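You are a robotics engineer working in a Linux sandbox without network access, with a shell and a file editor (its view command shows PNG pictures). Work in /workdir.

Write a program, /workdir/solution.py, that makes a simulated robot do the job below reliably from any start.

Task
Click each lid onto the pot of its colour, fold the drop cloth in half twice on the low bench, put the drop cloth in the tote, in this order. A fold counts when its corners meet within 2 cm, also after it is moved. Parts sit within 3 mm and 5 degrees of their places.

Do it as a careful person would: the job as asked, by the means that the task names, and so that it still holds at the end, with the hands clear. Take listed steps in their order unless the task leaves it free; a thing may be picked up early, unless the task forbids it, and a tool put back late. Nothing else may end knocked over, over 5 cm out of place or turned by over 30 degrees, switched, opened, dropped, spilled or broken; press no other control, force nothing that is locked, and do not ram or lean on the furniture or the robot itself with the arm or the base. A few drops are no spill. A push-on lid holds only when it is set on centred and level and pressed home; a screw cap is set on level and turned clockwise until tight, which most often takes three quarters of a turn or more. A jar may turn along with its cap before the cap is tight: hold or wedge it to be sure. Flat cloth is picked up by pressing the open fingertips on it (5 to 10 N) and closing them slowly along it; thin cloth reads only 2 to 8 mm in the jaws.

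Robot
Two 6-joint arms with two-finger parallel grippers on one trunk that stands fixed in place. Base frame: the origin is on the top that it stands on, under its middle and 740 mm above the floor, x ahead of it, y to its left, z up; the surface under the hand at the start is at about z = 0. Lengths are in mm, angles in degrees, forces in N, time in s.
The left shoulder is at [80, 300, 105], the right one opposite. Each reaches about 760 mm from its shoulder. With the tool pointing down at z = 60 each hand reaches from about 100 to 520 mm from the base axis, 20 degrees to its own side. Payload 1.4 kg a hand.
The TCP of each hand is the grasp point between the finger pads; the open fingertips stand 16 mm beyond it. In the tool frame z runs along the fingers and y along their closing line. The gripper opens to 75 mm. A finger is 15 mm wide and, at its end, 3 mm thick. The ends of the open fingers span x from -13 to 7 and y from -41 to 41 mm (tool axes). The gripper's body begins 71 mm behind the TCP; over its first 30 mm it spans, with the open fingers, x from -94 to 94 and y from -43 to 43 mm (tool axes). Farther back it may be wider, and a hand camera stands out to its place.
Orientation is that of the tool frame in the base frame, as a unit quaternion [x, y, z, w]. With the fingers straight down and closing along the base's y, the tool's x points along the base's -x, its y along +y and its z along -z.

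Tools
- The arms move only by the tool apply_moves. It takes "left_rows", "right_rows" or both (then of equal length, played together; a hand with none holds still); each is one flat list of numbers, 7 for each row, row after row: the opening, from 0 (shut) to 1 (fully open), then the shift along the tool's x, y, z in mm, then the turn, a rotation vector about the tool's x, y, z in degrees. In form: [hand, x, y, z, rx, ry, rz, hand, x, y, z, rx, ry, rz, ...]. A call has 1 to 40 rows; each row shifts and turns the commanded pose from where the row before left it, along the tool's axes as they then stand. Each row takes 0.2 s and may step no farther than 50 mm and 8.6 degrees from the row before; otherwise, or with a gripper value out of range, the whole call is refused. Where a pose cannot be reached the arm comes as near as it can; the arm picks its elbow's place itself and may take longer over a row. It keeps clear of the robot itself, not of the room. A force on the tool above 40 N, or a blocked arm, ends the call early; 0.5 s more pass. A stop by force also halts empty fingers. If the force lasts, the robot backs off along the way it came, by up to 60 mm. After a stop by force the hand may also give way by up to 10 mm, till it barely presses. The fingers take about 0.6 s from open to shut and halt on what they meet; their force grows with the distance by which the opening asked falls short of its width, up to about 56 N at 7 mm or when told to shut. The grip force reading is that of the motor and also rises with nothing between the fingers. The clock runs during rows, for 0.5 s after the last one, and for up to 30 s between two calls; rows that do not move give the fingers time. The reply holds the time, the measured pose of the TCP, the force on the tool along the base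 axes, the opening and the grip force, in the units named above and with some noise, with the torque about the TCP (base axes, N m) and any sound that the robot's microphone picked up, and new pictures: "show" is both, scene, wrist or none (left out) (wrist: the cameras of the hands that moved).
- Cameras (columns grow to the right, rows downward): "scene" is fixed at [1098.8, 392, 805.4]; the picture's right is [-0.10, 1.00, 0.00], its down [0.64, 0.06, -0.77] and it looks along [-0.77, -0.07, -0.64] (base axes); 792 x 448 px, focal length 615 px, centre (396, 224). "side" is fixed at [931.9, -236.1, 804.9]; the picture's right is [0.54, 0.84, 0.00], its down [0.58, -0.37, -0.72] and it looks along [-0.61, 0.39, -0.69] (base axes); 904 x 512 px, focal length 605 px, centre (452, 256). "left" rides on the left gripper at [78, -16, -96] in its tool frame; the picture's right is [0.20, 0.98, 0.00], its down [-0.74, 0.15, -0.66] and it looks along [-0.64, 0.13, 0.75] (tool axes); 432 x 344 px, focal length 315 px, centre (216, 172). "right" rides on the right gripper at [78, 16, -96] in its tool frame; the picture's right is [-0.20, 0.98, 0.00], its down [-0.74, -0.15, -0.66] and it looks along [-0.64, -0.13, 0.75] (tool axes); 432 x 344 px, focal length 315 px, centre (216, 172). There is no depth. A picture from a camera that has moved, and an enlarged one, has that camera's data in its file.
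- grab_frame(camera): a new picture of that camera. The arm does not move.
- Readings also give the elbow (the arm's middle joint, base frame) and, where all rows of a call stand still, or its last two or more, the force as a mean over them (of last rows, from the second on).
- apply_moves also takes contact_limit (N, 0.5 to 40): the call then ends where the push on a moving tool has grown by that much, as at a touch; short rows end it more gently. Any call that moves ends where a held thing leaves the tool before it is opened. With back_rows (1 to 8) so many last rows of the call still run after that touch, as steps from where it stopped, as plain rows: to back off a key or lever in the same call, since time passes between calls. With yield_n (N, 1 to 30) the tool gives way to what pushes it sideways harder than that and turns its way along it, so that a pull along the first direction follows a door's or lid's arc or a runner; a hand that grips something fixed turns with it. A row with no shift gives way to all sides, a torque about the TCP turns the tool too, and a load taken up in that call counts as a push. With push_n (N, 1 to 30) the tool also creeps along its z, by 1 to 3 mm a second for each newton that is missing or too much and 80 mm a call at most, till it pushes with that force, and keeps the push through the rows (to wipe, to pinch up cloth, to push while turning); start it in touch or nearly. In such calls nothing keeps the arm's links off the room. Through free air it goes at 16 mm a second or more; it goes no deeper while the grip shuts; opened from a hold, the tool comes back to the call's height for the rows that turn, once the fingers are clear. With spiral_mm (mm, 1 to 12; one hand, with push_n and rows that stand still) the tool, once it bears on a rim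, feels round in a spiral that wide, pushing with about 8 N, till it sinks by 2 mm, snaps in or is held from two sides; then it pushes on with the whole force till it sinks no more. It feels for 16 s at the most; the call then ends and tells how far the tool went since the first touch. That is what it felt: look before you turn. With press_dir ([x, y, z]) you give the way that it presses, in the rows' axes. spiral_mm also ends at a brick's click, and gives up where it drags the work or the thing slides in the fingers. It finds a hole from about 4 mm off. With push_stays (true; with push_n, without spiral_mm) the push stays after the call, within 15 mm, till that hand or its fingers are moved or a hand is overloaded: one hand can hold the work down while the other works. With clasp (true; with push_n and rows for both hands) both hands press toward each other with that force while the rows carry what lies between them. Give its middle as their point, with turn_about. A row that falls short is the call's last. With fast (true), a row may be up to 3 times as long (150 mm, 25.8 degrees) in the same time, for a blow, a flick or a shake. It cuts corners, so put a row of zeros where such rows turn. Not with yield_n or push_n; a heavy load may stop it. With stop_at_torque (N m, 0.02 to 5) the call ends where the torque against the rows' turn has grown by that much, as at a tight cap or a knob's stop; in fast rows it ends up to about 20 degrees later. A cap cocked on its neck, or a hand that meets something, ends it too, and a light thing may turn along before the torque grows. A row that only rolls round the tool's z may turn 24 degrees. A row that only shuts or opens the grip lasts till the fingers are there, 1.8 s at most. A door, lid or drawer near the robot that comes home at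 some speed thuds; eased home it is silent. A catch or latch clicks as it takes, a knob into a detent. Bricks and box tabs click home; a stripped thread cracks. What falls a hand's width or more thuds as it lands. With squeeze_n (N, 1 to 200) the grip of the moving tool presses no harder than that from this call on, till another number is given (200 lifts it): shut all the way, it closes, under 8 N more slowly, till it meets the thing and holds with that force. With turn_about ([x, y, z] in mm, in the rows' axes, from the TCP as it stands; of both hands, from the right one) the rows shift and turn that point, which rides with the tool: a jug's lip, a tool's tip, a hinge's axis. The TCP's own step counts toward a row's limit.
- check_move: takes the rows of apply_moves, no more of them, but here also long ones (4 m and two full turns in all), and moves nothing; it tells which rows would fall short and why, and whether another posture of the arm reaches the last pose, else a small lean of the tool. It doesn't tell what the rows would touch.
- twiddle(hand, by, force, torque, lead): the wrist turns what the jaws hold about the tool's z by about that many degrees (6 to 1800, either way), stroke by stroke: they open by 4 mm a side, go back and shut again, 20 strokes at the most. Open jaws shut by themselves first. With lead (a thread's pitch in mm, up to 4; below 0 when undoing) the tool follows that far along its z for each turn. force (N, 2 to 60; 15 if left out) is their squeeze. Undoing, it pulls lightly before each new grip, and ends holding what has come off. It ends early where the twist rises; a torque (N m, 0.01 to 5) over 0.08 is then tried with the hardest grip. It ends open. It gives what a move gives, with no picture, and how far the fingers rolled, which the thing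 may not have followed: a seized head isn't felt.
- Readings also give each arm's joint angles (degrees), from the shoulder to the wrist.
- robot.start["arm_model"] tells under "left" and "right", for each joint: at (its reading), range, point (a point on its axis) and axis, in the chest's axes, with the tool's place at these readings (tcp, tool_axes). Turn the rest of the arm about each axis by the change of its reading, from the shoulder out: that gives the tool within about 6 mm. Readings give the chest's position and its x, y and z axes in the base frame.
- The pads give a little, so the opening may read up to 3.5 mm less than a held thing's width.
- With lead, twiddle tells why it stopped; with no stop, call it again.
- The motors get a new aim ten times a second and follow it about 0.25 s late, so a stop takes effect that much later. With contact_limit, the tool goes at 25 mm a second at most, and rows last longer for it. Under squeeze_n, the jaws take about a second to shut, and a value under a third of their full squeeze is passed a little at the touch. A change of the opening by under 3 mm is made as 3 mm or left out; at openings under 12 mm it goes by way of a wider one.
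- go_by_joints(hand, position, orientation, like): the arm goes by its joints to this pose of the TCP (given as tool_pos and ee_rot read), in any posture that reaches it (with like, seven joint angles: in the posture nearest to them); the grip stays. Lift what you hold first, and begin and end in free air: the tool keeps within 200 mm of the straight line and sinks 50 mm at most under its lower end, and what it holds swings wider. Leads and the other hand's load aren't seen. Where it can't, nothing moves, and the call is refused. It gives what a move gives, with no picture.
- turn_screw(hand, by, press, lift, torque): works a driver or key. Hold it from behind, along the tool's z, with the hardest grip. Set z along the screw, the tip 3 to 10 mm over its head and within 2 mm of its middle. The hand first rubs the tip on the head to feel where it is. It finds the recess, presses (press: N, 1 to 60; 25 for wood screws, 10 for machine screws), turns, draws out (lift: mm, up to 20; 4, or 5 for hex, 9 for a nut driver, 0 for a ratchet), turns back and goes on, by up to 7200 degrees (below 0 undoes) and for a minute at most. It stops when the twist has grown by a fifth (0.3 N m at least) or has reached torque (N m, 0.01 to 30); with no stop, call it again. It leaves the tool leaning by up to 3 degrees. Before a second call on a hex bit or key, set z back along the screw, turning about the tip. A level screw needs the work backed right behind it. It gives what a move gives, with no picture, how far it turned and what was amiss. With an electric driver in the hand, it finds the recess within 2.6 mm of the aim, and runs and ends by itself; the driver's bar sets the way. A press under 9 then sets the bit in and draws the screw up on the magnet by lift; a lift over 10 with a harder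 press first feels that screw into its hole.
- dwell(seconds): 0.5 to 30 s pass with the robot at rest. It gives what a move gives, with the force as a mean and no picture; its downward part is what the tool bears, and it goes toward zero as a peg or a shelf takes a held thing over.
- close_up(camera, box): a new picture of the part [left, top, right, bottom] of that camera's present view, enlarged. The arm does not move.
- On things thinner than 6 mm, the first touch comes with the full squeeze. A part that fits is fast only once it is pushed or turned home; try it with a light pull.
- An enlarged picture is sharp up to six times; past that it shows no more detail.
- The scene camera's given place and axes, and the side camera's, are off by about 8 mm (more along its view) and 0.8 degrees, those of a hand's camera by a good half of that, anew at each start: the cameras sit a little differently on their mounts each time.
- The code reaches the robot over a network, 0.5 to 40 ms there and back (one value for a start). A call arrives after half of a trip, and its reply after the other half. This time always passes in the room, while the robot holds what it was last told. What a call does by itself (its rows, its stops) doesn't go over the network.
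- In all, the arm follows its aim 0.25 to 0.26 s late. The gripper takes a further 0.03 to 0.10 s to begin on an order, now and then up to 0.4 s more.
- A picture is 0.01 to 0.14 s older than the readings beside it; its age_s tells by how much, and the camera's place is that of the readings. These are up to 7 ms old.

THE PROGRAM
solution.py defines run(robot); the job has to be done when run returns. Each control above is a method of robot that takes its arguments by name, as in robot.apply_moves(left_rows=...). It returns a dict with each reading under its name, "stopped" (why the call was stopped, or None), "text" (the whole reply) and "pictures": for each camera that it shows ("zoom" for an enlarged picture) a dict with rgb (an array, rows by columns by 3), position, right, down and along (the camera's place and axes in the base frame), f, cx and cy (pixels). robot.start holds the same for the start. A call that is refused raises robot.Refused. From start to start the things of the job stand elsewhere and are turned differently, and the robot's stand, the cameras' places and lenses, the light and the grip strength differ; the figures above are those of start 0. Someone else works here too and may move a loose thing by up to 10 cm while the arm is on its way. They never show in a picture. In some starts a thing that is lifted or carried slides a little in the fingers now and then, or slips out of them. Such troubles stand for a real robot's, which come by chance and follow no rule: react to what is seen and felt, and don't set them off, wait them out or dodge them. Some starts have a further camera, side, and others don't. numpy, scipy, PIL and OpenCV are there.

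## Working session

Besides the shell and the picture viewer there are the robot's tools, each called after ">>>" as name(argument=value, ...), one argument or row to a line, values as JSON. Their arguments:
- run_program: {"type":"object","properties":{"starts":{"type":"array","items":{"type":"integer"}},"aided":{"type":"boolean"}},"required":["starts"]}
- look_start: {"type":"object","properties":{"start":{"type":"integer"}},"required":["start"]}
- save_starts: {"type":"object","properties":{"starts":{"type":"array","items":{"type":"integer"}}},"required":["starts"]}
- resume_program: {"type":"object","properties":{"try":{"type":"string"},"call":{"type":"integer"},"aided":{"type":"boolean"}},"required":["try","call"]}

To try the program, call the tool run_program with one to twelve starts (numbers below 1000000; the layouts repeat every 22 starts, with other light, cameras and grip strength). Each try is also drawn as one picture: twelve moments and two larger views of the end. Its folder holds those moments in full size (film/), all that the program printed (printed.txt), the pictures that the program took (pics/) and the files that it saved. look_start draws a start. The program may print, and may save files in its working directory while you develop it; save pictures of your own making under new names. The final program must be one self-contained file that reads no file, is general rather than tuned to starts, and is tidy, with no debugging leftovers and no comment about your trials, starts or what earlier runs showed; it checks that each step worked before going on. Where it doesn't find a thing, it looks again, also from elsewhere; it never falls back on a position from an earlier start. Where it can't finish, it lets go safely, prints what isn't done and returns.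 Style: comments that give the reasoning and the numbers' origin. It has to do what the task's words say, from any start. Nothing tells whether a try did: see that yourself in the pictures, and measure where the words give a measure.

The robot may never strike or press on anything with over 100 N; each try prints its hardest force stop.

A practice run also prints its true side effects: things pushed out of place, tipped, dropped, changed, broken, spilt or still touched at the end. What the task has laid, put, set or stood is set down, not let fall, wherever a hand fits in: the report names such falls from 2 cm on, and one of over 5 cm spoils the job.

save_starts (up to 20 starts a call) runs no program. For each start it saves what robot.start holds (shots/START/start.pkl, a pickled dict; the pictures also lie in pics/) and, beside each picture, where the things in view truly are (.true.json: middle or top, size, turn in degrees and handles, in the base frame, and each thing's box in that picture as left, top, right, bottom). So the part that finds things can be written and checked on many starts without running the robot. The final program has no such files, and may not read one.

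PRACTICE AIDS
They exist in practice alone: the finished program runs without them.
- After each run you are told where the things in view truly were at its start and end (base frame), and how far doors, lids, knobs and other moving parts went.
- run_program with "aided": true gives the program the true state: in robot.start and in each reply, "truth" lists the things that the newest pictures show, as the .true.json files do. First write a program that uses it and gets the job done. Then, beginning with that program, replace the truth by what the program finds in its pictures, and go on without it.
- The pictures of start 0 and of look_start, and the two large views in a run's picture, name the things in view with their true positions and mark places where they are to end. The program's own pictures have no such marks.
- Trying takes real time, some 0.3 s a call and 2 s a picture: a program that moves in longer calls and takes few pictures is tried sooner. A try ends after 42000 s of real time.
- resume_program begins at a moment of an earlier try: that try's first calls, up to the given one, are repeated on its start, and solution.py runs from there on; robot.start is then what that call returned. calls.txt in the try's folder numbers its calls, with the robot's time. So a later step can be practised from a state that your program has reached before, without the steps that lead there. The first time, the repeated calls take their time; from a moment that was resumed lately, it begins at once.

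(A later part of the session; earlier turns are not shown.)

```bash
cd /workdir; sed -n 330,500p src/h_spread.py; cat src/f_hands.py
```

```text
            self.carry({holder: [frame(-70, 0, length + 20)]}, rest=8)
            self.carry({holder: [frame(90, 0, length - 75), frame(240, 0, length - 190)]}, speed=130)
            end = self.look_for_end(taker, Corner(frame(0), frame.yaw), 150)
            # A tail that has not touched the bench shows beyond the hand, or not at all.
            ahead = (end.place - frame(0)) @ along(frame.yaw) if end else 170
            length = np.clip(length - min(ahead, 170), 280, DIAGONAL)
            note('tail', frame(0), end, 'ahead', ahead, 'length', length)
            if ahead < 110:
                with suppress(Trouble):
                    self.take_end(taker, end, **ANY_WAY)
                    return length
        raise Trouble("the cloth's tail is not to be had")

    # -- two hands ------------------------------------------------------------

    def stretch(self, least):
        """Takes the hands apart in the air till the cloth holds them back, and shakes it out.
        Gives their distance."""
        far, near = self.far, self.near
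        # Between the arms, and ahead enough for both to be at ease.
        frame = Frames(np.array([380, near.side * (250 - least) / 3, ALOFT]), 0.0, near.side)
        goals = {far: frame(0), near: frame(0, least)}
        self.carry({arm: [arm.tip + 45 * UP * (arm.tip[2] < 400), goal] for arm, goal in goals.items()},
                   {arm: tool_axes(heading(goal - arm.base)) for arm, goal in goals.items()},
                   speed=200, rest=1)
        self.shake(along(0.0))
        span = norm(near.tip - far.tip)
        while span < DIAGONAL:
            self.carry({near: [near.tip + frame(0, 24) - frame(0)]}, speed=90, rest=1)
            gain, span = norm(near.tip - far.tip) - span, norm(near.tip - far.tip)
            if gain < 13:
                break
        self.carry({near: [near.tip + frame(0, -50) - frame(0)]})
        self.shake(along(0.0))
        return span

    def shake(self, way):
        """Swings the cloth to and fro near its own pace of about once a second. That throws
        off a flap that hangs over the held edge."""
        beats, aims = np.array([1, 0, -1, 0] * 3 + [0] * 4), {}
        for arm in (arm for arm in self.arms if arm.hold):
            strokes = {0: np.zeros(6)}
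            for beat in (1, -1):
                q = arm.q
                for reach in np.arange(1, 6) * 22:
                    farther = posture(arm, arm.tip + beat * reach * way, arm.pose[1], q)
                    if np.abs(farther - arm.q).max() > 28 * DEG or not self.is_free(arm, farther)[0]:
                        break
                    q = farther
                strokes[beat] = q - arm.q
            aims[arm] = [arm.aim + strokes[beat] for beat in beats]
            note('shake', arm.name, [int(norm(arm.forward(arm.q + strokes[b])[0] - arm.pose[0])) for b in (1, -1)])
        self.send(aims, fast=True)
        if any(arm.opening < 0.4 for arm in aims):
            raise Trouble("the cloth has slipped out")

    def plan_flap(self, taker, holds, inward):
        """The origin is where the corner comes to lie; inward is its bisector in the frame."""
        def lying(f):
            clear = sum(shortfall(self.room(f(*at)), wanted, least) for at, wanted, least in (
                ((-90, 0), 40, 5), ((0, 0), 90, 45), ((80, -70), 40, -10), ((80, 70), 40, -10)))
            # Where it hangs at first, the cloth has to keep off the trunk and the arms' feet.
            line = np.linspace(*(across for across, _ in holds.values()), 3)
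            return (clear + sum(shortfall(f(FLAP_WAY[0][0], at)[:, 0], 190, 110)
                                + shortfall(self.from_front(f(200, at)), 50, -np.inf) / 4 for at in line)) / 8

        def holding(f):
            return sum(self.strain_aloft(arm, f(ahead, across, max(up + rise, 50)))
                       for arm, (across, up) in holds.items() for ahead, rise in FLAP_WAY
                       ) + shortfall(-norm(f(0) - at_height(taker.base, 0)), -460, -580) / 12

        def taking(f):
            return sum(self.strain_at_bench(taker, f(*at), f.yaw + f.side * inward)[0]
                       for at in ((-30, 0), (45, 40), (45, -40))) / 3

        return cheapest(self.frames(np.arange(-40, 41, 10)), lying, holding, taking)

    def way_to_rest(self, arm, frame, across):
        """Lays the hand's end of the cloth down beyond the flap, if need be on pots or tote."""
        ahead, share, up = grid(np.arange(120, 301, 20), [1, 0.85, 0.7, 0.55], [50, 105, 140])
        places = frame(ahead, share * across, up)
        cost = (self.strain_aloft(arm, places) + up / 30 + 10 * (1 - share)
                + np.abs(ahead - 110 - 0.5 * arm.tip[2]) / 25
                + shortfall(self.from_front(places), 60, -np.inf) / 8
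                + np.where(up < 100, shortfall(self.room(places), 60, 30) / 8, 0))
        place = places[cost.argmin()]
        return [at_height(place, max(place[2], min(arm.tip[2], 105))), place]

    def regrip(self, taker, holds, inward, wanted):
        """Drags a hanging corner onto the bench, where it lies flat; one hand lets go and takes
        it. holds: how far across and up from that corner each hand is."""
        frame = self.plan_flap(taker, holds, inward)
        (back, high), (ahead, low) = FLAP_WAY
        above = np.clip(ALOFT - max(up for _, up in holds.values()), high, high + 50)
        self.carry({arm: [frame(back, across, up + above)] for arm, (across, up) in holds.items()},
                   speed=200, rest=2, ease=GENTLY)
        see(self, 'hang')
        self.carry({arm: [frame(back + 1, across, up + high), frame(ahead, across, max(up + low, 50))]
                    for arm, (across, up) in holds.items()}, speed=170)
        self.carry({arm: self.way_to_rest(arm, frame, across) for arm, (across, _) in holds.items()
                    if arm is taker or arm.tip[2] > 230})
        see(self, 'flaps')
        self.let_go([taker])
        toward = np.sign(holds[taker][0] - holds[self.other(taker)][0])
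        places = [frame(-25), frame(80, -70 * toward), frame(0, 110 * toward), frame(-90, -50 * toward),
                  frame(60, 210 * toward)]
        corner = self.take_corner(taker, places, lambda corner: wanted(corner, frame),
                                  inset=18, spread=30)
        if not corner:
            raise Trouble("no corner of the cloth lies flat")
        note('landed', (corner.place - frame(0)) @ turn(2, frame.yaw), wanted(corner, frame))
        return wanted(corner, frame)

    def take_flap(self, taker, span, edge):
        """One hand takes the corner that a short edge joins to the other hand's. That edge hangs
        at right angles to a held long edge, else at the angle that the span leaves it. Raising
        the taker lifts the other corners off the bench, and brings the far hand nearer."""
        keeper, way = self.other(taker), 1 if taker is self.near else -1
        if edge and span < LONG + 10:
            angle, tilt, length = 90 * DEG, 20 * DEG, SHORT - 11
        else:
            angle = np.arccos(np.clip(SHORT / (span + 30), SHORT / DIAGONAL, 0.77))
            tilt, length = (8 if taker is self.near else 20) * DEG, SHORT - 25  # a round ridge
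        holds = {keeper: length * np.array([-way * np.cos(angle - tilt), np.sin(angle - tilt)])}
        holds[taker] = holds[keeper] + max(span - 25, 230) * np.array([way * np.cos(tilt), np.sin(tilt)])
        self.regrip(taker, holds, way * (angle - tilt - 45 * DEG), lambda corner, frame: (
            norm(corner.place - taker.dropped) > 110 and norm(corner.place - keeper.tip) < SHORT + 25))

    def take_lower_corner(self, taker, span):
        """A fit hand changes to the corner at the end of its long edge. Laid down, that one shows
        its other face, so the new hold is fit as well, and diagonal to the other hand's."""
        way = 1 if taker is self.far else -1
        holds = {taker: (0, LONG - 11), self.other(taker): (way * max(span - 15, 230), LONG - 11)}
        meant = self.regrip(taker, holds, way * 45 * DEG,
                            lambda corner, frame: norm(corner.place - frame(20)) < 130)
        taker.hold.fit = meant

    def take_short_edge(self):
        """From the cloth as it lies or is held to its hanging untwisted by a short edge. A hand
        that takes a short edge's other end is fit by that; the hand that waits is not changed."""
        far, near = self.far, self.near
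        if not (far.hold or near.hold):
            self.take_any_end()
            see(self, 'end')
        least, fresh = 250, None
        if not (far.hold and near.hold):
            least = np.clip(self.take_tail(near if near.hold else far) - 130, 230, 450)
            see(self, 'tail %d' % least)
        for _ in range(7):
            span = self.stretch(least)
            short = span < SHORT + 50
            if short and fresh:
                fresh.hold.fit = True
            see(self, 'span %d' % span)
            fit = [arm for arm in (near, far) if arm.hold.fit]
            if short and len(fit) == 2:
                return
            if short and fit:
                self.take_lower_corner(fit[0], span)
                fresh = None
            else:
                edge, fresh = fresh is not None, far if near.hold.fit else near
                self.take_flap(fresh, span, edge)
            least = np.clip(norm(near.tip - far.tip) - 50, 250, 420)
        raise Trouble("the cloth does not open out")


# ----------------------------------------------------------------------------
# Handling cloth: where the fingertips go matters, the hand's attitude less
# ----------------------------------------------------------------------------

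def posture(arm, tip, wish, seed, rounds=4):
    """Joint angles near the seed that bring the fingertips there, with the tool's axes as
    near to the wish as the joints' ranges let them be."""
    q = seed.copy()
    low, high = arm.ends(9 * DEG)
    high[2] = 45 * DEG  # bent further, the elbow brings the hand too near the arm's foot
    for _ in range(rounds):
        points, axes, tool = arm.chain(q)
        at = points[6] + tool @ TIP
        excess = np.clip(q, low, high) - q
        # Weights in mm per radian: attitude, joint ends, size of the step.
        slopes = np.vstack([np.cross(axes, at - points[:6]).T, 8 * axes.T,
                            np.diag(40.0 * (excess != 0)), 6 * np.eye(6)])
        misfit = np.r_[tip - at, 8 * to_rotvec(wish @ tool.T), 40 * excess, np.zeros(6)]
        step = np.linalg.lstsq(slopes, misfit, rcond=None)[0]
        q += step / max(1, np.abs(step).max() / (4 * DEG))
    return q


def through(stops, count):
    """So many points on each leg of the way through these stops."""
    return np.vstack([np.linspace(a, b, count + 1)[1:] for a, b in zip(stops, stops[1:])])


def yaw_of(tool):
    """The yaw of tool_axes."""
    return heading(tool[..., 1]) - np.pi / 2


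def shortfall(value, wanted, least):
    """A cost that grows as a value falls below what is wanted; endless below the least."""
    return np.where(value < least, np.inf, np.maximum(wanted - value, 0))


class Layer:
    """Cloth that lies anywhere on the bench up to this height."""

    def __init__(self, height):
        self.height = height

    def distance(self, points):
        return points[..., 2] - self.height


class Drape:
    """Cloth that hangs from a hand."""

    def __init__(self, tip):
        self.tip = tip

    def distance(self, points):
        return post_distance(points, self.tip, 45, self.tip[2] - 20)


class Hands(LidFitter):
    # -- planning -------------------------------------------------------------

    def from_front(self, points):
        """How far these places lie from the bench's front edge, 230 mm beyond the board's middle."""
        return self.board_pose[0][0] + 230 - points[..., 0]

    def room(self, points):
        """How far these places lie from all that stands on the bench, and from its front edge."""
        # The board is 310 by 170 mm. What stands on it keeps 15 mm from its edge.
        middle, yaw = self.board_pose
        above, points = points[..., 2] > 25, at_height(points, 0)
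        gaps = [box_distance(points, middle, yaw, [155, 85, 999]) + 15 * above,
                self.from_front(points), points[..., 0] + 60, norm(points) - 60]
        gaps += [box_distance(points, at_height(arm.base, 0), 0, [45, 105, 999])
                 for arm in self.arms]
        gaps += [norm(points - at_height(lid.place, 0)) - Lid.RADIUS for lid in self.lids.values()]
        if self.tote:
            gaps.append(box_distance(points, self.tote.place, heading(self.tote.axes[:, 0]),
                                     np.r_[Tote.HALF, 999]))
        return np.min(gaps, 0)

    def room_for_fingers(self, places, tools, opening):
        return np.minimum(*(self.room(places + side * (opening / 2 + 4) * tools[..., 1])
                            for side in (-1, 1)))

    @staticmethod
    def bulge(arm, tools, way, opening):
        """How far the hand stands out beyond its fingertips in this direction."""
        spheres = arm.hand_bulk(opening)
        return ((unit(way)[..., None, :] @ tools)[..., 0, :] @ (spheres[:, :3] - TIP).T
                + spheres[:, 3]).max(-1)

    def strain_aloft(self, arm, tips):
        """The cost of holding the fingertips at these places (N, 3) in the air."""
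        leans = np.arange(0, 121, 12)
        tools = tool_axes(heading(tips - arm.base)[:, None] + 0 * leans, leans * DEG)
        q = arm.for_tip(tips[:, None], tools)
        cost = shortfall(arm.room_in_joints(q) / DEG, 20, 8) / 2 + leans / 60
        q = q[np.arange(len(q)), cost.argmin(1)]
        return (cost.min(1) + shortfall(self.clearance(arm, q, 0), 45, 15) / 10
                + shortfall(norm((tips - arm.base)[:, :2]), 270, 205) / 20)

    def strain_at_bench(self, arm, places, yaws, spread=30, both_ways=False, opening=50,
                        fence=None, alone=False):
        """For each place the cost and the tool axes of the easiest way to touch it, facing
        within so many degrees of its yaw (or, both ways, of the opposite one). A fence is the
        way from there to where the other hand will be."""
        places, yaws = np.atleast_2d(places), np.atleast_1d(yaws)
        single = len(places) == 1
        off, back, lean = grid(np.arange(-spread, spread + 1, 5 if single else 15),
                               np.arange(1 + both_ways), np.arange(-20, 41, 5 if single else 10))
        tools = tool_axes(yaws[:, None] + (off + 180 * back) * DEG, lean * DEG + 0 * yaws[:, None])
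        q = np.array([arm.for_tip(places[:, None] + up * UP, tools) for up in (0, 45)])
        cost = shortfall(arm.room_in_joints(q).min(0) / DEG, 14, 4)
        cost += np.abs(lean - 8) / 8 + np.abs(off) / 5 + 4 * back
        cost += shortfall(self.room_for_fingers(places[:, None], tools, opening), 25, 10) / 3
        if fence is not None:
            fence = np.atleast_2d(fence)[:, None]
            cost += shortfall(norm(fence) / 2 - self.bulge(arm, tools, fence, opening), 32, 20) / 2
        rows, best = np.arange(len(places))[:, None], np.argsort(cost)[:, :150 if single else 5]
        q, cost = q[:, rows, best], cost[rows, best]
        cost += shortfall(self.clearance(arm, q[0], opening, touch=30), 25, 4) / 3
        if single and not alone:
            cost += shortfall(self.gap_between(arm, q).min(0), 35, 8) / 3
        return cost.min(1), tools[rows[:, 0], best[rows[:, 0], cost.argmin(1)]]

    def plan_touch(self, arm, place, yaw, **options):
        cost, tools = self.strain_at_bench(arm, place, yaw, **options)
        if np.isinf(cost[0]):
            raise Trouble(f"the cloth lies out of the {arm.name} hand's reach")
        return tools[0]

    # -- moving ---------------------------------------------------------------

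    def tip_path(self, arm, tips, wish=None):
        """A joint path along these fingertip places. The attitude goes over to a new wish,
        and as the hand rises to fingers that point outward, which reach highest."""
        # The wrist cannot hold the hand up right in front of its own foot.
        out = (tips - arm.base) * [1, 1, 0]
        tips = tips + unit(out) * np.maximum(np.minimum(215, 120 + tips[:, 2] / 2) - norm(out), 0)[:, None]
        old, arm.wish = arm.wish, arm.wish if wish is None else wish
        lows = pose_line((UP, old), (UP, arm.wish), len(tips) + 1)[1][1:]
        highs = tool_axes(heading(tips - arm.base), 70 * DEG + 0 * tips[:, 2])
        share = np.clip((tips[:, 2:] - 130) / 380, 0, 1)
        path = [arm.q]
        for tip, axes in zip(tips, lows @ from_rotvec(to_rotvec(lows.swapaxes(1, 2) @ highs) * share)):
            path.append(posture(arm, tip, axes, path[-1]))
        place, tool = arm.forward(np.array(path[1:]))
        if norm(place + tool @ TIP - tips).max() > 15:
            raise Trouble(f"the {arm.name} arm cannot reach")

    def carry(self, ways, wishes=None, speed=150.0, rest=0, ease=(2, 3)):
        """Moves these arms' fingertips together through their stops."""
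        paths = {arm: self.tip_path(arm, through([arm.tip, *stops], max(4, 48 // len(stops))),
                                    (wishes or {}).get(arm)) for arm, stops in ways.items()}
        arm = next(iter(paths))
        note('carry', {a.name: ways[a][-1] for a in ways}, 'gap', self.gap_between(arm, paths[arm], paths.get(self.other(arm))).min(), 'clear', [int(self.clearance(a, paths[a], touch=60).min()) for a in paths])
        if not self.follow(paths, speed, rest, ease):
            raise Trouble(f"the cloth was not carried through: {self.stop}")

    def among(self, cloth, move):
        """Makes a free move that also keeps off the cloth."""
        things, self.things = self.things, self.things + cloth
        try:
            return move()
        finally:
            self.things = things

    def look_at(self, arm, target, yaw, cloth, distance=270):
        """A picture of a place from about that far, as steep as can be, facing about this way;
        None if the camera cannot get there."""
        off, lean, far = grid(np.arange(-90, 91, 15), np.arange(-25, 46, 10),
                              np.arange(220, 461, 40))
        tools, mount = tool_axes(yaw + off * DEG, lean * DEG), self.mounts[arm]
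        sight = tools @ (mount.ray(mount.size * [0.5, 0.28]) @ mount.tool)
        q = arm.inverse(target - far[:, None] * sight - tools @ mount.mount[0], tools)
        cost = np.abs(off) / 12 + np.abs(far - distance) / 30 + 12 * (1 + sight[:, 2])
        cost += shortfall(arm.room_in_joints(q) / DEG, 12, 4)

        def go():
            free = np.flatnonzero(self.is_free(arm, q, 20))
            for k in free[np.argsort(cost[free])][:8]:
                path = self.route(arm, q[k])
                if path is not None and self.follow({arm: path}, 260):
                    return self.hand_shot(arm)
            return None

        return self.among(cloth, go)

    def squeeze_on(self, arm, place, tool, force=7.0):
        """From just above: presses the open fingertips on the cloth and shuts them slowly."""
        self.straight(arm, place + 7 * UP - tool @ TIP, tool, speed=50, rest=1)
        self.settle(arm, place + 6 * UP, 3, 3)
        self.dip(arm, arm.tip[2] - place[2])
        rest = arm.aim
        self.bear(arm, -force * UP, rest)
        note('pressed', arm.tip - place, self.reply[arm.name + '_force'], 'level', np.arcsin(arm.pose[1][2, 1]) / DEG)
        # The press reads 14 N at most. More means that a finger stands on something.
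        if self.reply[arm.name + "_force"][2] > 18:
            self.bear(arm, 0 * UP, rest, 2)
            return False
        # Under squeeze_n the jaws shut slowly, and then keep squeezing as the cloth gives.
        # Rows that stand quite still would each wait for the fingers.
        stir = np.outer(np.arange(8) % 2, np.eye(6)[5]) * 0.3 * DEG
        if not self.send({arm: arm.aim + stir}, {arm: np.zeros(8)}, squeeze_n=50):
            self.bear(arm, -force * UP, rest)
            self.send({arm: [arm.aim] * 2}, squeeze_n=50)
        self.bear(arm, 0 * UP, rest, 2)
        arm.wish = tool
        note('shut', arm.tip - place, arm.opening, arm.squeeze)
        return arm.opening >= 0.6  # empty jaws read 0, a single layer about 1.5 mm
```

```bash
cd /workdir; cat src/g_chart.py; cat dev/devtools.py; cat exp/util.py; cat mk.sh; cat build.py
```

```text
# ----------------------------------------------------------------------------
# Seeing the cloth on the bench
# ----------------------------------------------------------------------------

HEM = 9.0  # a dark stitch line runs this far inside each edge


class Corner:
    """A corner of the cloth's outline; inward is the heading of its bisector."""

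    def __init__(self, place, inward):
        self.place, self.inward = at_height(place, 1.0), inward
        self.angle = 90 * DEG
        self.straight = 0.0  # the share of the worse edge that lies on a line
        self.hems = np.zeros(2)  # how dark the stitch lines are, right and left

    def edge(self, side):
        """The way along the right (-1) or left (1) edge, and the way out over it."""
        way = self.inward + side * self.angle / 2
        return along(way), along(way + side * np.pi / 2)

    @property
    def square(self):
        return abs(self.angle - 90 * DEG) < 14 * DEG and self.straight > 0.6

    @property
    def flat(self):
        """Only a true corner that lies about flat shows the stitch line along both edges."""
        return self.hems.min() > 0.012 and 55 < self.angle / DEG < 115 and self.straight > 0.45

    @property
    def likely(self):
        """Worth a closer look; from afar the stitches are faint."""
        return self.flat or self.square and (self.hems.min() > 0 or self.hems.max() > 0.03)

    def __repr__(self):
        return 'Corner(%s in %.0f angle %.0f straight %.2f hems %s)' % (self.place[:2], self.inward / DEG, self.angle / DEG, self.straight, self.hems * 100)


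class Chart:
    """A square of the bench as seen from above, drawn from one picture."""

    def __init__(self, shot, centre, half, room, step=1.0, z=1.0):
        self.shot, self.step = shot, step
        count = len(np.arange(-half, half + 1, step))
        self.places = square_round(centre, half, step, z).reshape(count, count, 3)
        # Things up to the pots' and the tote's height may stand in the line of sight.
        way = shot.place - self.places
        self.seen = shot.sees(self.places)
        for up in (0, 30, 62):
            self.seen &= room(self.places + way * up / way[..., 2:]) > 4
        blur = max(0.6, 0.5 * step / shot.mm_per_pixel(centre))
        rgb = cv2.GaussianBlur(shot.rgb.astype(np.float32), (0, 0), blur)
        red, self.light, blue = (np.log(shot.sample(rgb[..., c], self.places) + 6) for c in range(3))
        # Cloth that faces up is about 0.25 paler than the wood. The weight of red is the one
        # at which the warm sun and its shadows cancel.
        self.pale = blue - 0.75 * red
        self.pale -= self.level_of_wood()
        self.cloth = np.clip((self.pale - 0.05) / 0.12, 0, 1) * self.seen

    def level_of_wood(self):
        """A plane through the commonest low values; sheen and lens shade tilt it."""
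        if self.seen.sum() < 200:
            return 0.0
        offsets = (self.places - self.places.mean((0, 1)))[..., :2] / 100
        terms = np.dstack([offsets, np.ones(self.seen.shape)])
        level = np.percentile(self.pale[self.seen], 30)
        for _ in range(5):
            wood = self.seen & (np.abs(self.pale - level) < 0.08)
            a = terms[wood]
            level = terms @ np.linalg.solve(a.T @ a + np.diag([0.03, 0.03, 1e-6]) * (len(a) + 1),
                                            a.T @ self.pale[wood])
        return level

    def at(self, image, points):
        index = (np.asarray(points) - self.places[0, 0]) / self.step
        return map_coordinates(image, [index[..., 0], index[..., 1]], float, order=1)

    def corner_fits(self, places, headings, length=40):
        """How well right angles at these places, facing these ways, part cloth from wood."""
        fits = []
        for way in headings:
            sides = []
            for side in (-1, 1):
                ahead, out = Corner(UP, way).edge(side)
                inner = np.arange(7, length, 4)[:, None] * ahead - 3.5 * out
                outer = np.arange(-9, length, 4)[:, None] * ahead + 4 * out
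                inside, outside = (self.at(self.cloth, places[:, None] + strip).mean(1)
                                   for strip in (inner, outer))
                unseen = 1 - self.at(self.seen, places[:, None] + outer).mean(1)
                sides.append(inside - outside - 0.6 * unseen)
            fits.append(np.minimum(*sides))
        return np.array(fits)

    def stack(self, expected, reach):
        """The outline's corner where several layers lie on each other, or None."""
        places = square_round(expected.place, reach, 1.5, 1.0)
        headings = expected.inward + np.arange(-21, 22, 3) * DEG
        fits = self.corner_fits(places, headings, 56)
        way, k = np.nonzero(fits > fits.max() - 0.06)
        corner = Corner(places[k].mean(0), headings[way].mean())
        for k, side in enumerate((-1, 1)):
            corner.hems[k] = self.stitches(corner, side, np.arange(5, 24, 0.5)).max()
        note('stack', fits.max(), corner, 'expected', expected.place)
        return corner if fits.max() > 0.45 else None

    def corners(self, near, reach, inward, spread):
        """The corners within reach of a place that face about this way, the best first."""
        rim = cv2.morphologyEx((self.cloth > 0.5).astype(np.uint8), cv2.MORPH_GRADIENT,
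                               np.ones((5, 5), np.uint8)) > 0
        rim &= self.seen & (norm((self.places - near)[..., :2]) < reach)
        every = max(1, round(2 / self.step))
        places = self.places[::every, ::every][rim[::every, ::every]]
        headings = inward + np.arange(-spread, spread + DEG, 8 * DEG)
        fits = self.corner_fits(places, headings)
        found = []
        while fits.size and fits.max() > 0.45 and len(found) < 4:
            way, k = np.unravel_index(fits.argmax(), fits.shape)
            found.append(self.refine(Corner(places[k], headings[way])))
            fits[:, norm(places - places[k]) < 22] = 0
        return sorted(found, key=lambda c: (c.flat, c.square), reverse=True)

    def refine(self, corner):
        """Lays the corner's two edges on the steepest steps from cloth to wood."""
        lengths = np.arange(5, 46, 1.5)
        for reach in (6, 3):
            steps = np.arange(-reach - 2, reach + 2.1, 0.5)
            lines, shares = [], []
            for side in (-1, 1):
                ahead, out = corner.edge(side)
                points = corner.place + lengths[:, None, None] * ahead + steps[:, None] * out
                pale = self.at(self.pale, points)
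                drop = pale[:, :-6] - pale[:, 6:]
                found = steps[3:-3][drop.argmax(1)]
                seen = self.at(self.seen, points).min(1) > 0.9
                sharp = seen & (drop.max(1) > 0.06)
                weights, line = sharp.astype(float), np.zeros(2)
                terms = np.c_[np.ones(len(lengths)), lengths / 25]
                for _ in range(4):
                    weighted = terms.T * weights
                    line = np.linalg.solve(weighted @ terms + 0.02 * np.eye(2), weighted @ found)
                    weights = sharp / (1 + (found - terms @ line) ** 2)
                shares.append((weights > 0.35).sum() / max(seen.sum(), 14))
                lines.append((corner.place + line[0] * out, unit(ahead + line[1] / 25 * out)))
            (a, right), (b, left) = lines
            shift = np.linalg.solve(np.c_[right[:2], -left[:2]], (b - a)[:2])[0]
            corner.place, corner.inward = a + shift * right, heading(right + left)
            corner.angle, corner.straight = np.arccos(right @ left), min(shares)
        for k, side in enumerate((-1, 1)):
            corner.hems[k] = self.stitches(corner, side, HEM + np.arange(-2, 2.1, 0.5)).max()
        return corner

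    def stitches(self, corner, side, insets):
        """How much darker than their two sides lines at these insets from an edge are."""
        ahead, out = corner.edge(side)
        points = (corner.place + np.arange(12, 46, 1.5)[:, None, None] * ahead
                  - insets[:, None] * out)
        apart = max(2.0, 2.2 * self.shot.mm_per_pixel(corner.place)) * out
        middle, *sides = (self.at(self.light, points + k * apart) for k in (0, -1, 1))
        seen = self.at(self.seen, points).min(1) > 0.9
        if seen.sum() < 6:
            return 0 * insets
        return np.median((np.minimum(*sides) - middle)[seen], axis=0)

    def top_corner(self, corner, reach=45):
        """Where layers lie on each other at this corner: the place of the top one's corner, or
        None. Its stitch lines make the innermost dark angle."""
        apart = max(2.0, 2.2 * self.shot.mm_per_pixel(corner.place))
        apexes = square_round(corner.place + HEM * np.sqrt(2) * along(corner.inward), reach, 1.0, 1.0)
        headings = corner.inward + np.arange(-18, 19, 3) * DEG
        fits = []
        for way in headings:
            sides = []
            for side in (-1, 1):
                ahead, out = Corner(corner.place, way).edge(side)
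                middle, *flanks = (self.at(self.light, self.places + k * apart * out) for k in (0, -1, 1))
                darkness = (np.minimum(*flanks) - middle) * self.seen
                line = apexes[:, None] + np.arange(2, 34, 2.0)[:, None] * ahead
                sides.append(np.percentile(self.at(darkness, line), 30, axis=1))
            fits.append(np.minimum(*sides))
        fits = np.array(fits)
        way, k = np.nonzero(fits > max(0.012, 0.4 * fits.max()))
        if not len(k):
            return None
        inner = apexes[k] @ along(corner.inward)
        best = np.where(inner > inner.max() - 4, fits[way, k], 0).argmax()
        note('top', fits.max() * 100, fits[way[best], k[best]] * 100, (headings[way[best]] - corner.inward) / DEG)
        return apexes[k[best]] - HEM * np.sqrt(2) * along(headings[way[best]])

    def disc(self, radius):
        return cv2.getStructuringElement(cv2.MORPH_ELLIPSE, (2 * round(radius / self.step) + 1,) * 2)

    def silhouette(self):
        """Where crumpled cloth hides the wood, and where that can be told. Its shaded sides
        are not pale, but sharp edges enclose them. The wood's grain runs along y."""
        smooth = cv2.GaussianBlur(self.pale, (0, 0), 1.5 / self.step)
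        slope_x, slope_y = np.gradient(smooth, self.step)
        slope = np.hypot(0.5 * slope_x, slope_y)
        sure = cv2.erode(self.seen.astype(np.uint8), self.disc(5)) > 0
        grain = np.median(slope[sure]) if sure.any() else 0
        mask = sure & ((slope > max(0.012, 5 * grain)) | (smooth > 0.13))
        mask = cv2.morphologyEx(mask.astype(np.uint8), cv2.MORPH_CLOSE, self.disc(6))
        mask = cv2.erode(binary_fill_holes(mask).astype(np.uint8), self.disc(2))
        return cv2.morphologyEx(mask, cv2.MORPH_OPEN, self.disc(4)), sure


def cloth_places(charts):
    """The largest patch that most of these charts show as cloth. What stands high above the
    bench falls on other places in each view, and is voted out."""
    masks, sure = np.array([chart.silhouette() for chart in charts]).swapaxes(0, 1)
    cloth = (masks & sure).sum(0) > 0.6 * sure.sum(0)
    labels = cv2.connectedComponents(cv2.dilate(cloth.astype(np.uint8), charts[0].disc(8)))[1]
    largest = np.bincount(labels[cloth], minlength=1).argmax()
    return charts[0].places[cloth & (labels == largest)]
import pickle, time, traceback, sys, os
np.set_printoptions(precision=1, suppress=True, linewidth=170)
_take = Mover.take
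def take(self, reply):
    _take(self, reply)
    extra = [l for l in reply['text'].split('\n') if not any(l.startswith(a) for a in ('clock', 'stops so far', 'left_', 'right_', 'chest', 'left joints', 'right joints', 'pics/', 'picture', 'Picture'))]
    if (extra or reply['stopped']) and not os.environ.get('QUIET'): note('   !', reply['clock'], reply['stopped'], [e[:150] for e in extra])
Mover.take = take
def slim(r):
    return dict(r, pictures={c: dict(p, rgb=int(p['rgb'].sum(dtype=np.int64))) for c, p in r.get('pictures', {}).items()})
class Recorder:
    def __init__(s, robot):
        s._r = robot; s.start = robot.start; s.Refused = robot.Refused; s.n = 0
        s._f = open('replies.pkl', 'wb'); pickle.dump(('start', {}, slim(robot.start)), s._f); s.truth = robot.start.get('truth')
    def __getattr__(s, name):
        def call(**k):
            r = getattr(s._r, name)(**k); s.n += 1; CALLS[0] = s.n
            pickle.dump((name, k, slim(r)), s._f); s._f.flush()
            if r.get('truth'): s.truth = r['truth']
            return r
        return call
def run(robot):
    main(robot if type(robot).__name__ == 'Replay' else Recorder(robot))
LOG = []
def note(*a):
    line = ' '.join('%.2f' % x if isinstance(x, float) else str(x) for x in a)
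    if os.environ.get('QUIET'): return
    if os.path.basename(os.getcwd()) == 'dev': print(line)
    else: open('notes.txt', 'a').write('%d: %s\n' % (CALLS[0], line))
CALLS = [0]
class _P(pickle.Pickler):
    def persistent_id(s, o):
        if isinstance(o, type) and globals().get(o.__name__) is o and o.__module__ == _P.__module__: return o.__name__
        if isinstance(o, Recorder): return 'robot'
def save(m, name='state'):
    m.sightings = []
    for s in [*m.wide.values(), *m.mounts.values()]: s.__dict__.pop('scores', None); s.__dict__.pop('tints', None)
    _P(open(name + '.pkl', 'wb')).dump(m.__dict__); print('saved', name, 'after own call', CALLS[0])
def load(robot, run, kind, name='state'):
    import glob
    class U(pickle.Unpickler):
        def persistent_load(s, n): return robot if n == 'robot' else globals()[n]
    d = U(open(glob.glob('/workdir/runs/%s*/%s.pkl' % (run, name))[0], 'rb')).load()
    m = kind.__new__(kind); m.__dict__.update(d); return m
def cloth(m, text=''):
    t = [t for t in m.robot.truth if t['name'] == 'drop cloth']
    if not t: print(text, 'cloth not in view'); return None
    c = np.array(t[0]['own_corners']); print(text, 't=%.0f' % m.reply['clock'], c.astype(int).tolist(), 'sides', norm(c - np.roll(c, -1, 0)), 'open', t[0]['lies_open'], 'top', t[0]['top_z']); return c
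def peek(m, text='', box=None):
    n = 'side' if 'side' in m.wide else 'scene'
    m.robot.grab_frame(camera=n); return cloth(m, text)
def keep(m, shot, tag=''):
    if os.path.basename(os.getcwd()) == 'dev' or not m.robot.truth: return
    t = [t for t in m.robot.truth if t['name'] == 'drop cloth']
    d = dict(rgb=shot.rgb, place=shot.place, axes=shot.axes, f=shot.f, centre=shot.centre, hidden=np.packbits(shot.hidden > 0), hand=isinstance(shot, HandShot), tag=tag, call=CALLS[0],
             corners=np.array(t[0]['own_corners']) if t else None, middle=t[0]['centre'] if t else None)
    pickle.dump(d, open('kept.pkl', 'ab'))
def V(*a): return np.array(a,float)
def truth_corners(m): return np.array([t for t in m.robot.truth if t['name']=='drop cloth'][0]['own_corners'])
def see(m,text):
    if not m.robot.truth: return note('##',text,'t=%.0f'%m.reply['clock'])
    t=[]
    for s in m.fixed_shots():
        keep(m,s,text);t=[t for t in m.robot.truth if t['name']=='drop cloth'] or t
    if not t: note('##',text,'not in view');return
    c=np.array(t[0]['own_corners'])
    note('##',text,'t=%.0f'%m.reply['clock'],c.astype(int).tolist(),'sides',norm(c-np.roll(c,-1,0)).astype(int),[(a.name[0],int(norm(c-a.tip).argmin()),int(norm(c-a.tip).min()),a.opening,'F' if a.hold.fit else 'N' if a.hold.neat else 'r') for a in m.arms if a.hold])
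cd /workdir; cat exp/util.py - > exp/_x.py; python3 build.py exp/_x.py
import sys,glob,re
src=''.join(open(f).read() for f in sorted(glob.glob('/workdir/src/[a-y]_*.py')))
open('/workdir/dev/lib.py','w').write(src+'\ndef note(*a): print(*a)\ndef keep(*a): pass\ndef see(*a): pass\n')
if len(sys.argv)>1:
    open('/workdir/solution.py','w').write(src+'\n\n'+open('/workdir/dev/devtools.py').read()+'\n\n'+open(sys.argv[1]).read())
else:
    src+=open(glob.glob('/workdir/src/z_*.py')[0]).read()
    open('/workdir/solution.py','w').write(re.sub(r'(?m)^ *(note|keep|see)\(.*\n','',src))
```

```bash
cd /workdir; cat exp/lab_drag.py - <<'EOF' | sh mk.sh
def main(robot):
    m,frame,width,T=setup(robot);a=m.left
    note('tote',m.tote.place,heading(m.tote.axes[:,0])/DEG,spread(m))
    c=Corner(frame(-170),frame.yaw+np.pi/4)
    c=m.take_stack(a,c,scoop(20),spread=20,both_ways=True);see(m,'scooped');note(spread(m),'o',a.opening,'yaw',yaw_of(a.pose[1])/DEG)
    y0=yaw_of(a.pose[1])/DEG;d=along(118*DEG);p=at_height(a.tip,0)
    stops=[p+40*d+60*UP,p+150*d+130*UP,p+300*d+170*UP,T(-80,-150,170),T(-45,-30,110),T(20,55,65),T(115,75,20)]
    drag(m,a,stops,[y0,y0,y0,y0-10,y0-30,y0-50,y0-70]);finish(m,a)
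EOF
```

```text
(no output)
```

>>> resume_program(
  try="062_start4",
  call=723,
  aided=true,
)

```text
start 4: the program crashed; ended at 1170 s after 31 calls; force stops 0; side effects: drop cloth is still touched; picture: runs/069_start4/film.png
truly, at the start (base frame, mm): pot lid middle [443.0, -173.0, 19.0], turned 68.0 degrees; pot lid middle [553.0, -191.0, 19.0], turned 103.0 degrees; pot lid middle [295.0, -189.0, 19.0], turned 90.0 degrees; pot lid middle [365.0, -215.0, 19.0], turned -74.0 degrees; drop cloth middle [460.0, 177.0, 26.0], its own corners [[374.0, 268.0, 1.0], [449.0, 180.0, 1.0], [391.0, 42.0, 1.0], [525.0, 179.0, 1.0]], 17% lying open; low bench top [250.0, 230.0, 0.0], turned 90.0 degrees; tote top [398.0, 597.0, 4.0], turned 105.0 degrees; paint pot board middle [415.0, -135.0, 9.0], turned 90.0 degrees; paint pot strip middle [415.0, -99.0, 33.0], turned 90.0 degrees; tote middle [398.0, 597.0, 30.0], turned 105.0 degrees
truly, at the end (base frame, mm): pot lid middle [443.0, -173.0, 19.0], turned 68.0 degrees; pot lid middle [553.0, -191.0, 19.0], turned 103.0 degrees; pot lid middle [295.0, -189.0, 19.0], turned 90.0 degrees; pot lid middle [365.0, -215.0, 19.0], turned -74.0 degrees; drop cloth middle [381.0, 593.0, 25.0], its own corners [[406.0, 480.0, 37.0], [400.0, 479.0, 27.0], [383.0, 477.0, 5.0], [385.0, 481.0, 55.0]], 19% lying open; low bench top [250.0, 230.0, 0.0], turned 90.0 degrees; tote top [398.0, 597.0, 4.0], turned 105.0 degrees; tote middle [398.0, 597.0, 30.0], turned 105.0 degrees; paint pot board middle [415.0, -135.0, 9.0], turned 90.0 degrees; paint pot strip middle [415.0, -99.0, 33.0], turned 90.0 degrees
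Traceback (most recent call last):
  File "solution.py", line 2979, in run
    main(robot if type(robot).__name__ == 'Replay' else Recorder(robot))
    ~~~~^^^^^^^^^^^^^^^^^^^^^^^^^^^^^^^^^^^^^^^^^^^^^^^^^^^^^^^^^^^^^^^^
  File "solution.py", line 3062, in main
    drag(m,a,stops,[y0,y0,y0,y0-10,y0-30,y0-50,y0-70]);finish(m,a)
    ~~~~^^^^^^^^^^^^^^^^^^^^^^^^^^^^^^^^^^^^^^^^^^^^^^
  File "solution.py", line 3033, in drag
    q=m.upright(arm,tip,yaw,arm.q);path=through([arm.q,q],12)
  File "solution.py", line 2813, in upright
    raise Trouble(f"the {arm.name} hand finds no room over the cloth")
<run_path>.Trouble: the left hand finds no room over the cloth
```

```bash
cd /workdir; grep -v carry runs/069*/notes.txt | cut -c1-220; cd dev; cat zf.py ks.py; python3 zf.py 069 'F' 4
```

```text
0:    ! 1135.00 None ['taken']
0: [519.7 166.2   0. ] 60.15 251.89 1
1: tote [397.  600.7   0. ] 14.64 MAX 18 xy 18
4: stack 0.93 Corner([439.2  22.6] in 113 angle 90 straight 0.00 hems [ 0.4 -0.4]) expected [435.1  18.7   1. ]
4: pinch left Corner([439.2  22.6] in 113 angle 90 straight 0.00 hems [ 0.4 -0.4]) yaw -74.85 lean 10.00
8: pressed [-2.3  2.6 -4.1] [-1.1, 1.3, 8.1] level -0.41
10: shut [-2.2  3.3 -3. ] 2.00 58.60
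13: ## scooped t=1155 [[310, 291, 3], [302, 299, 14], [312, 283, 15], [311, 294, 1]] sides [15 18 17  3] [('l', 2, 266, 2.0, 'r')]
13: MAX 19 xy 19 o 2.00 yaw -75.27
16: ## s0 t=1157 [[310, 291, 3], [302, 299, 13], [312, 283, 15], [311, 294, 1]] sides [15 18 17  3] [('l', 2, 225, 2.0, 'r')]
16: MAX 19 xy 19 tip [410.4  79.6  60. ] yaw -75 want -75 clear 33
19: ## s1 t=1159 [[310, 292, 3], [302, 300, 10], [311, 284, 15], [311, 294, 1]] sides [13 19 17  3] [('l', 2, 164, 2.0, 'r')]
19: MAX 19 xy 18 tip [358.8 176.7 130. ] yaw -76 want -75 clear 93
22: ## s2 t=1162 [[311, 293, 3], [303, 303, 3], [315, 291, 8], [312, 296, 1]] sides [12 17  9  3] [('l', 2, 166, 2.0, 'r')]
22: MAX 18 xy 17 tip [288.4 309.1 170. ] yaw -76 want -75 clear 86
25: ## s3 t=1165 [[324, 348, 2], [307, 362, 1], [324, 360, 3], [324, 346, 1]] sides [22 17 14  2] [('l', 2, 185, 2.0, 'r')]
25: MAX 23 xy 23 tip [357.6 435.3 170. ] yaw -86 want -85 clear 89
28: ## s4 t=1167 [[357, 413, 1], [343, 418, 1], [359, 423, 3], [359, 411, 1]] sides [14 16 12  2] [('l', 2, 174, 2.0, 'r')]
28: MAX 17 xy 17 tip [361.1 560.3 110. ] yaw -75 want -105 clear 82
31: ## s5 t=1170 [[406, 480, 37], [400, 479, 27], [383, 477, 5], [385, 481, 55]] sides [11 27 50 27] [('l', 3, 179, 2.0, 'r')]
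31: MAX 50 xy 23 tip [402.5 658.9  65. ] yaw -72 want -125 clear 22
"""zf.py RUN regex cols [half px]: hand shots zoomed on the fingertips, true corners drawn"""
from kept import *
import re
cols=int(sys.argv[3]);half=float(sys.argv[4]) if len(sys.argv)>4 else 70;W=1680//cols
ims=[]
for s in shots(sys.argv[1]):
    t='%s %s'%(s.name,s.tag)
    if not s.hand or not re.search(sys.argv[2],t): continue
    c=np.array([216,110]);z=W/2/half
    im=cv2.warpAffine(s.rgb,np.array([[z,0,W/2-z*c[0]],[0,z,W/2-z*c[1]]]),(W,W),flags=cv2.INTER_CUBIC)
    if s.corners is not None:
      u=s.pixel(np.array(s.corners,float))
      for j in range(4):
        p=tuple(map(int,np.clip((u[j]-c)*z+W/2,-99,999)));cv2.circle(im,p,3,(255,0,0),1);cv2.putText(im,str(j),(p[0]+4,p[1]),0,.4,(255,0,0),1)
    ims.append(label(im,t[4:]))
print(len(ims));sheet(ims,cols,'/workdir/view/a.png')
"""ks.py RUN regex cols [width]: kept shots whose 'name tag H|F' matches; fixed ones cropped round the cloth"""
from kept import *
import re
cols=int(sys.argv[3]);W=int(sys.argv[4]) if len(sys.argv)>4 else 1700//cols
ims=[]
for s in shots(sys.argv[1]):
    t='%s %s %s'%(s.name,s.tag,'H' if s.hand else 'F')
    if not re.search(sys.argv[2],t): continue
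    im=s.rgb
    if not s.hand and s.corners is not None:
        P=np.vstack([s.corners,[s.middle],2*np.array(s.middle)-s.corners]);u=s.pixel(P);c=(u.min(0)+u.max(0))/2;h=max(np.ptp(u[:,0])/2,np.ptp(u[:,1])/2/.8)+90/s.mm_per_pixel(P.mean(0));k=W/2/h
        im=cv2.warpAffine(im,np.array([[k,0,W/2-k*c[0]],[0,k,W*.4-k*c[1]]]),(W,int(W*.8)),flags=cv2.INTER_CUBIC)
    else: im=cv2.resize(im,(W,int(W*im.shape[0]/im.shape[1])),interpolation=cv2.INTER_AREA)[:int(W*.8)].copy()
    ims.append(label(im,t[4:-2]))
print(len(ims));sheet(ims,cols,'/workdir/view/a.png')
0Traceback (most recent call last):
  File "/workdir/dev/zf.py", line 16, in <module>
    print(len(ims));sheet(ims,cols,'/workdir/view/a.png')
                    ~~~~~^^^^^^^^^^^^^^^^^^^^^^^^^^^^^^^^
  File "/workdir/dev/cam.py", line 27, in sheet
    H=max(i.shape[0] for i in ims);W=max(i.shape[1] for i in ims)
ValueError: max() iterable argument is empty
```

```bash
cd /workdir/dev; python3 ks.py 069 ' F' 4
```

```text
14
```

View /workdir/view/a.png

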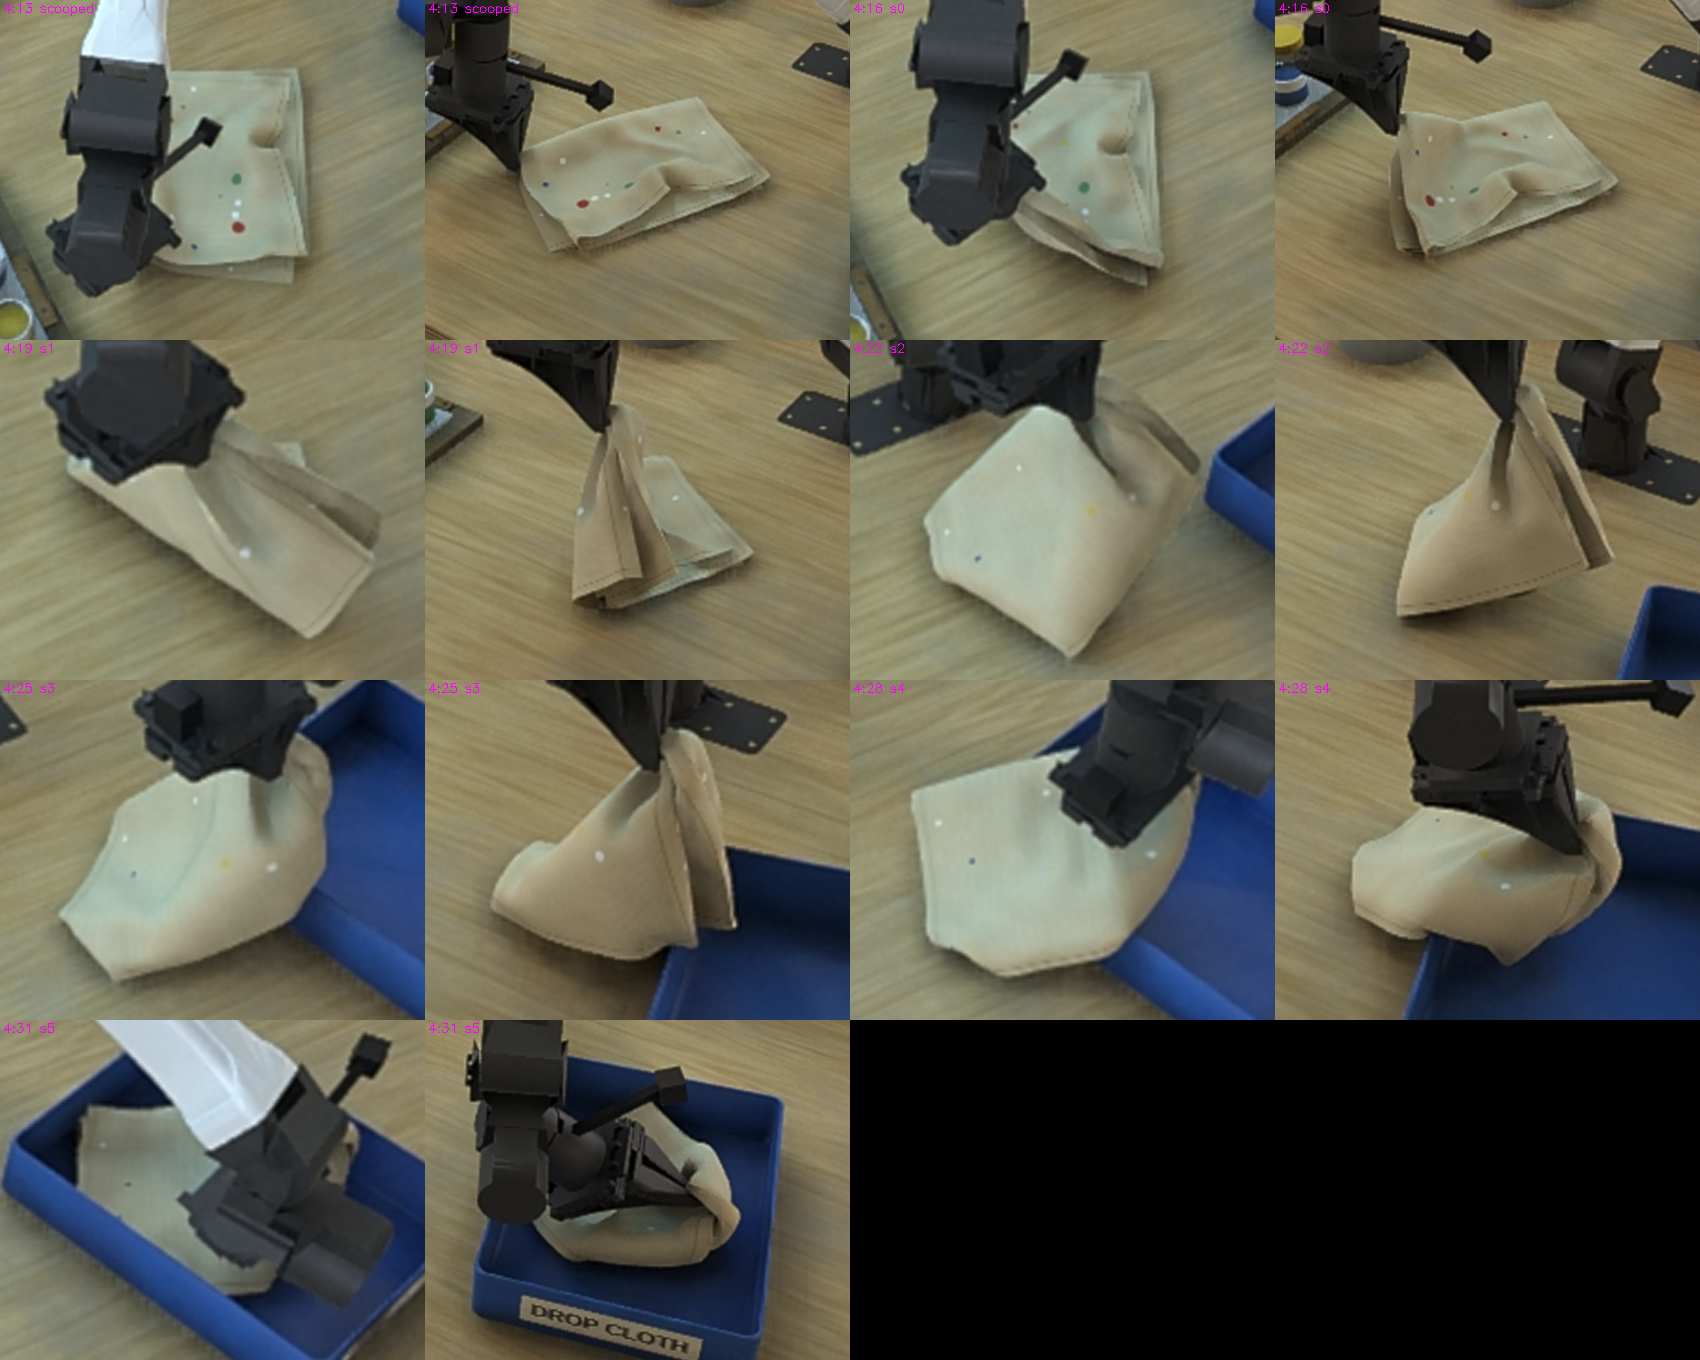

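```bash
cd /workdir; cat exp/lab_drag.py - <<'EOF' | sh mk.sh
def main(robot):
    m,frame,width,T=setup(robot);a=m.left
    c=Corner(frame(-170),frame.yaw+np.pi/4)
    c=m.take_stack(a,c,scoop(20),spread=20,both_ways=True);note(spread(m),'o',a.opening,'yaw',yaw_of(a.pose[1])/DEG)
    y0=yaw_of(a.pose[1])/DEG;d=along(118*DEG);p=at_height(a.tip,0)
    def go(stops,yaw=None,speed=120):
        m.carry({a:stops},None if yaw is None else {a:tool_axes(yaw*DEG)},speed=speed,rest=3);see(m,'g');note(spread(m),'tip',a.tip,'yaw %.0f'%(yaw_of(a.pose[1])/DEG))
    go([p+30*d+80*UP,p+120*d+220*UP,p+200*d+300*UP])
    go([p+260*d+400*UP])
    go([T(-90,-60,390)])
    go([T(-90,-60,305)])
    go([T(-20,-15,255)])
    go([T(60,40,160)])
    drag(m,a,[T(100,62,70),T(110,70,25)],[yaw_of(a.pose[1])/DEG]*2);finish(m,a)
EOF
```

```text
(no output)
```

>>> resume_program(
  try="062_start4",
  call=723,
  aided=true,
)

```text
start 4: the program ran to its end; ended at 1186 s after 42 calls; force stops 0; side effects: none; picture: runs/070_start4/film.png
truly, at the start (base frame, mm): pot lid middle [443.0, -173.0, 19.0], turned 68.0 degrees; pot lid middle [553.0, -191.0, 19.0], turned 103.0 degrees; pot lid middle [295.0, -189.0, 19.0], turned 90.0 degrees; pot lid middle [365.0, -215.0, 19.0], turned -74.0 degrees; drop cloth middle [460.0, 177.0, 26.0], its own corners [[374.0, 268.0, 1.0], [449.0, 180.0, 1.0], [391.0, 42.0, 1.0], [525.0, 179.0, 1.0]], 17% lying open; low bench top [250.0, 230.0, 0.0], turned 90.0 degrees; tote top [398.0, 597.0, 4.0], turned 105.0 degrees; paint pot board middle [415.0, -135.0, 9.0], turned 90.0 degrees; paint pot strip middle [415.0, -99.0, 33.0], turned 90.0 degrees; tote middle [398.0, 597.0, 30.0], turned 105.0 degrees
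truly, at the end (base frame, mm): pot lid middle [443.0, -173.0, 19.0], turned 68.0 degrees; pot lid middle [553.0, -191.0, 19.0], turned 103.0 degrees; pot lid middle [295.0, -189.0, 19.0], turned 90.0 degrees; pot lid middle [365.0, -215.0, 19.0], turned -74.0 degrees; drop cloth middle [406.0, 655.0, 25.0], its own corners [[380.0, 616.0, 5.0], [355.0, 637.0, 5.0], [363.0, 633.0, 6.0], [407.0, 587.0, 5.0]], 17% lying open; low bench top [250.0, 230.0, 0.0], turned 90.0 degrees; tote top [398.0, 597.0, 4.0], turned 105.0 degrees; tote middle [398.0, 597.0, 30.0], turned 105.0 degrees; paint pot board middle [415.0, -135.0, 9.0], turned 90.0 degrees; paint pot strip middle [415.0, -99.0, 33.0], turned 90.0 degrees
```

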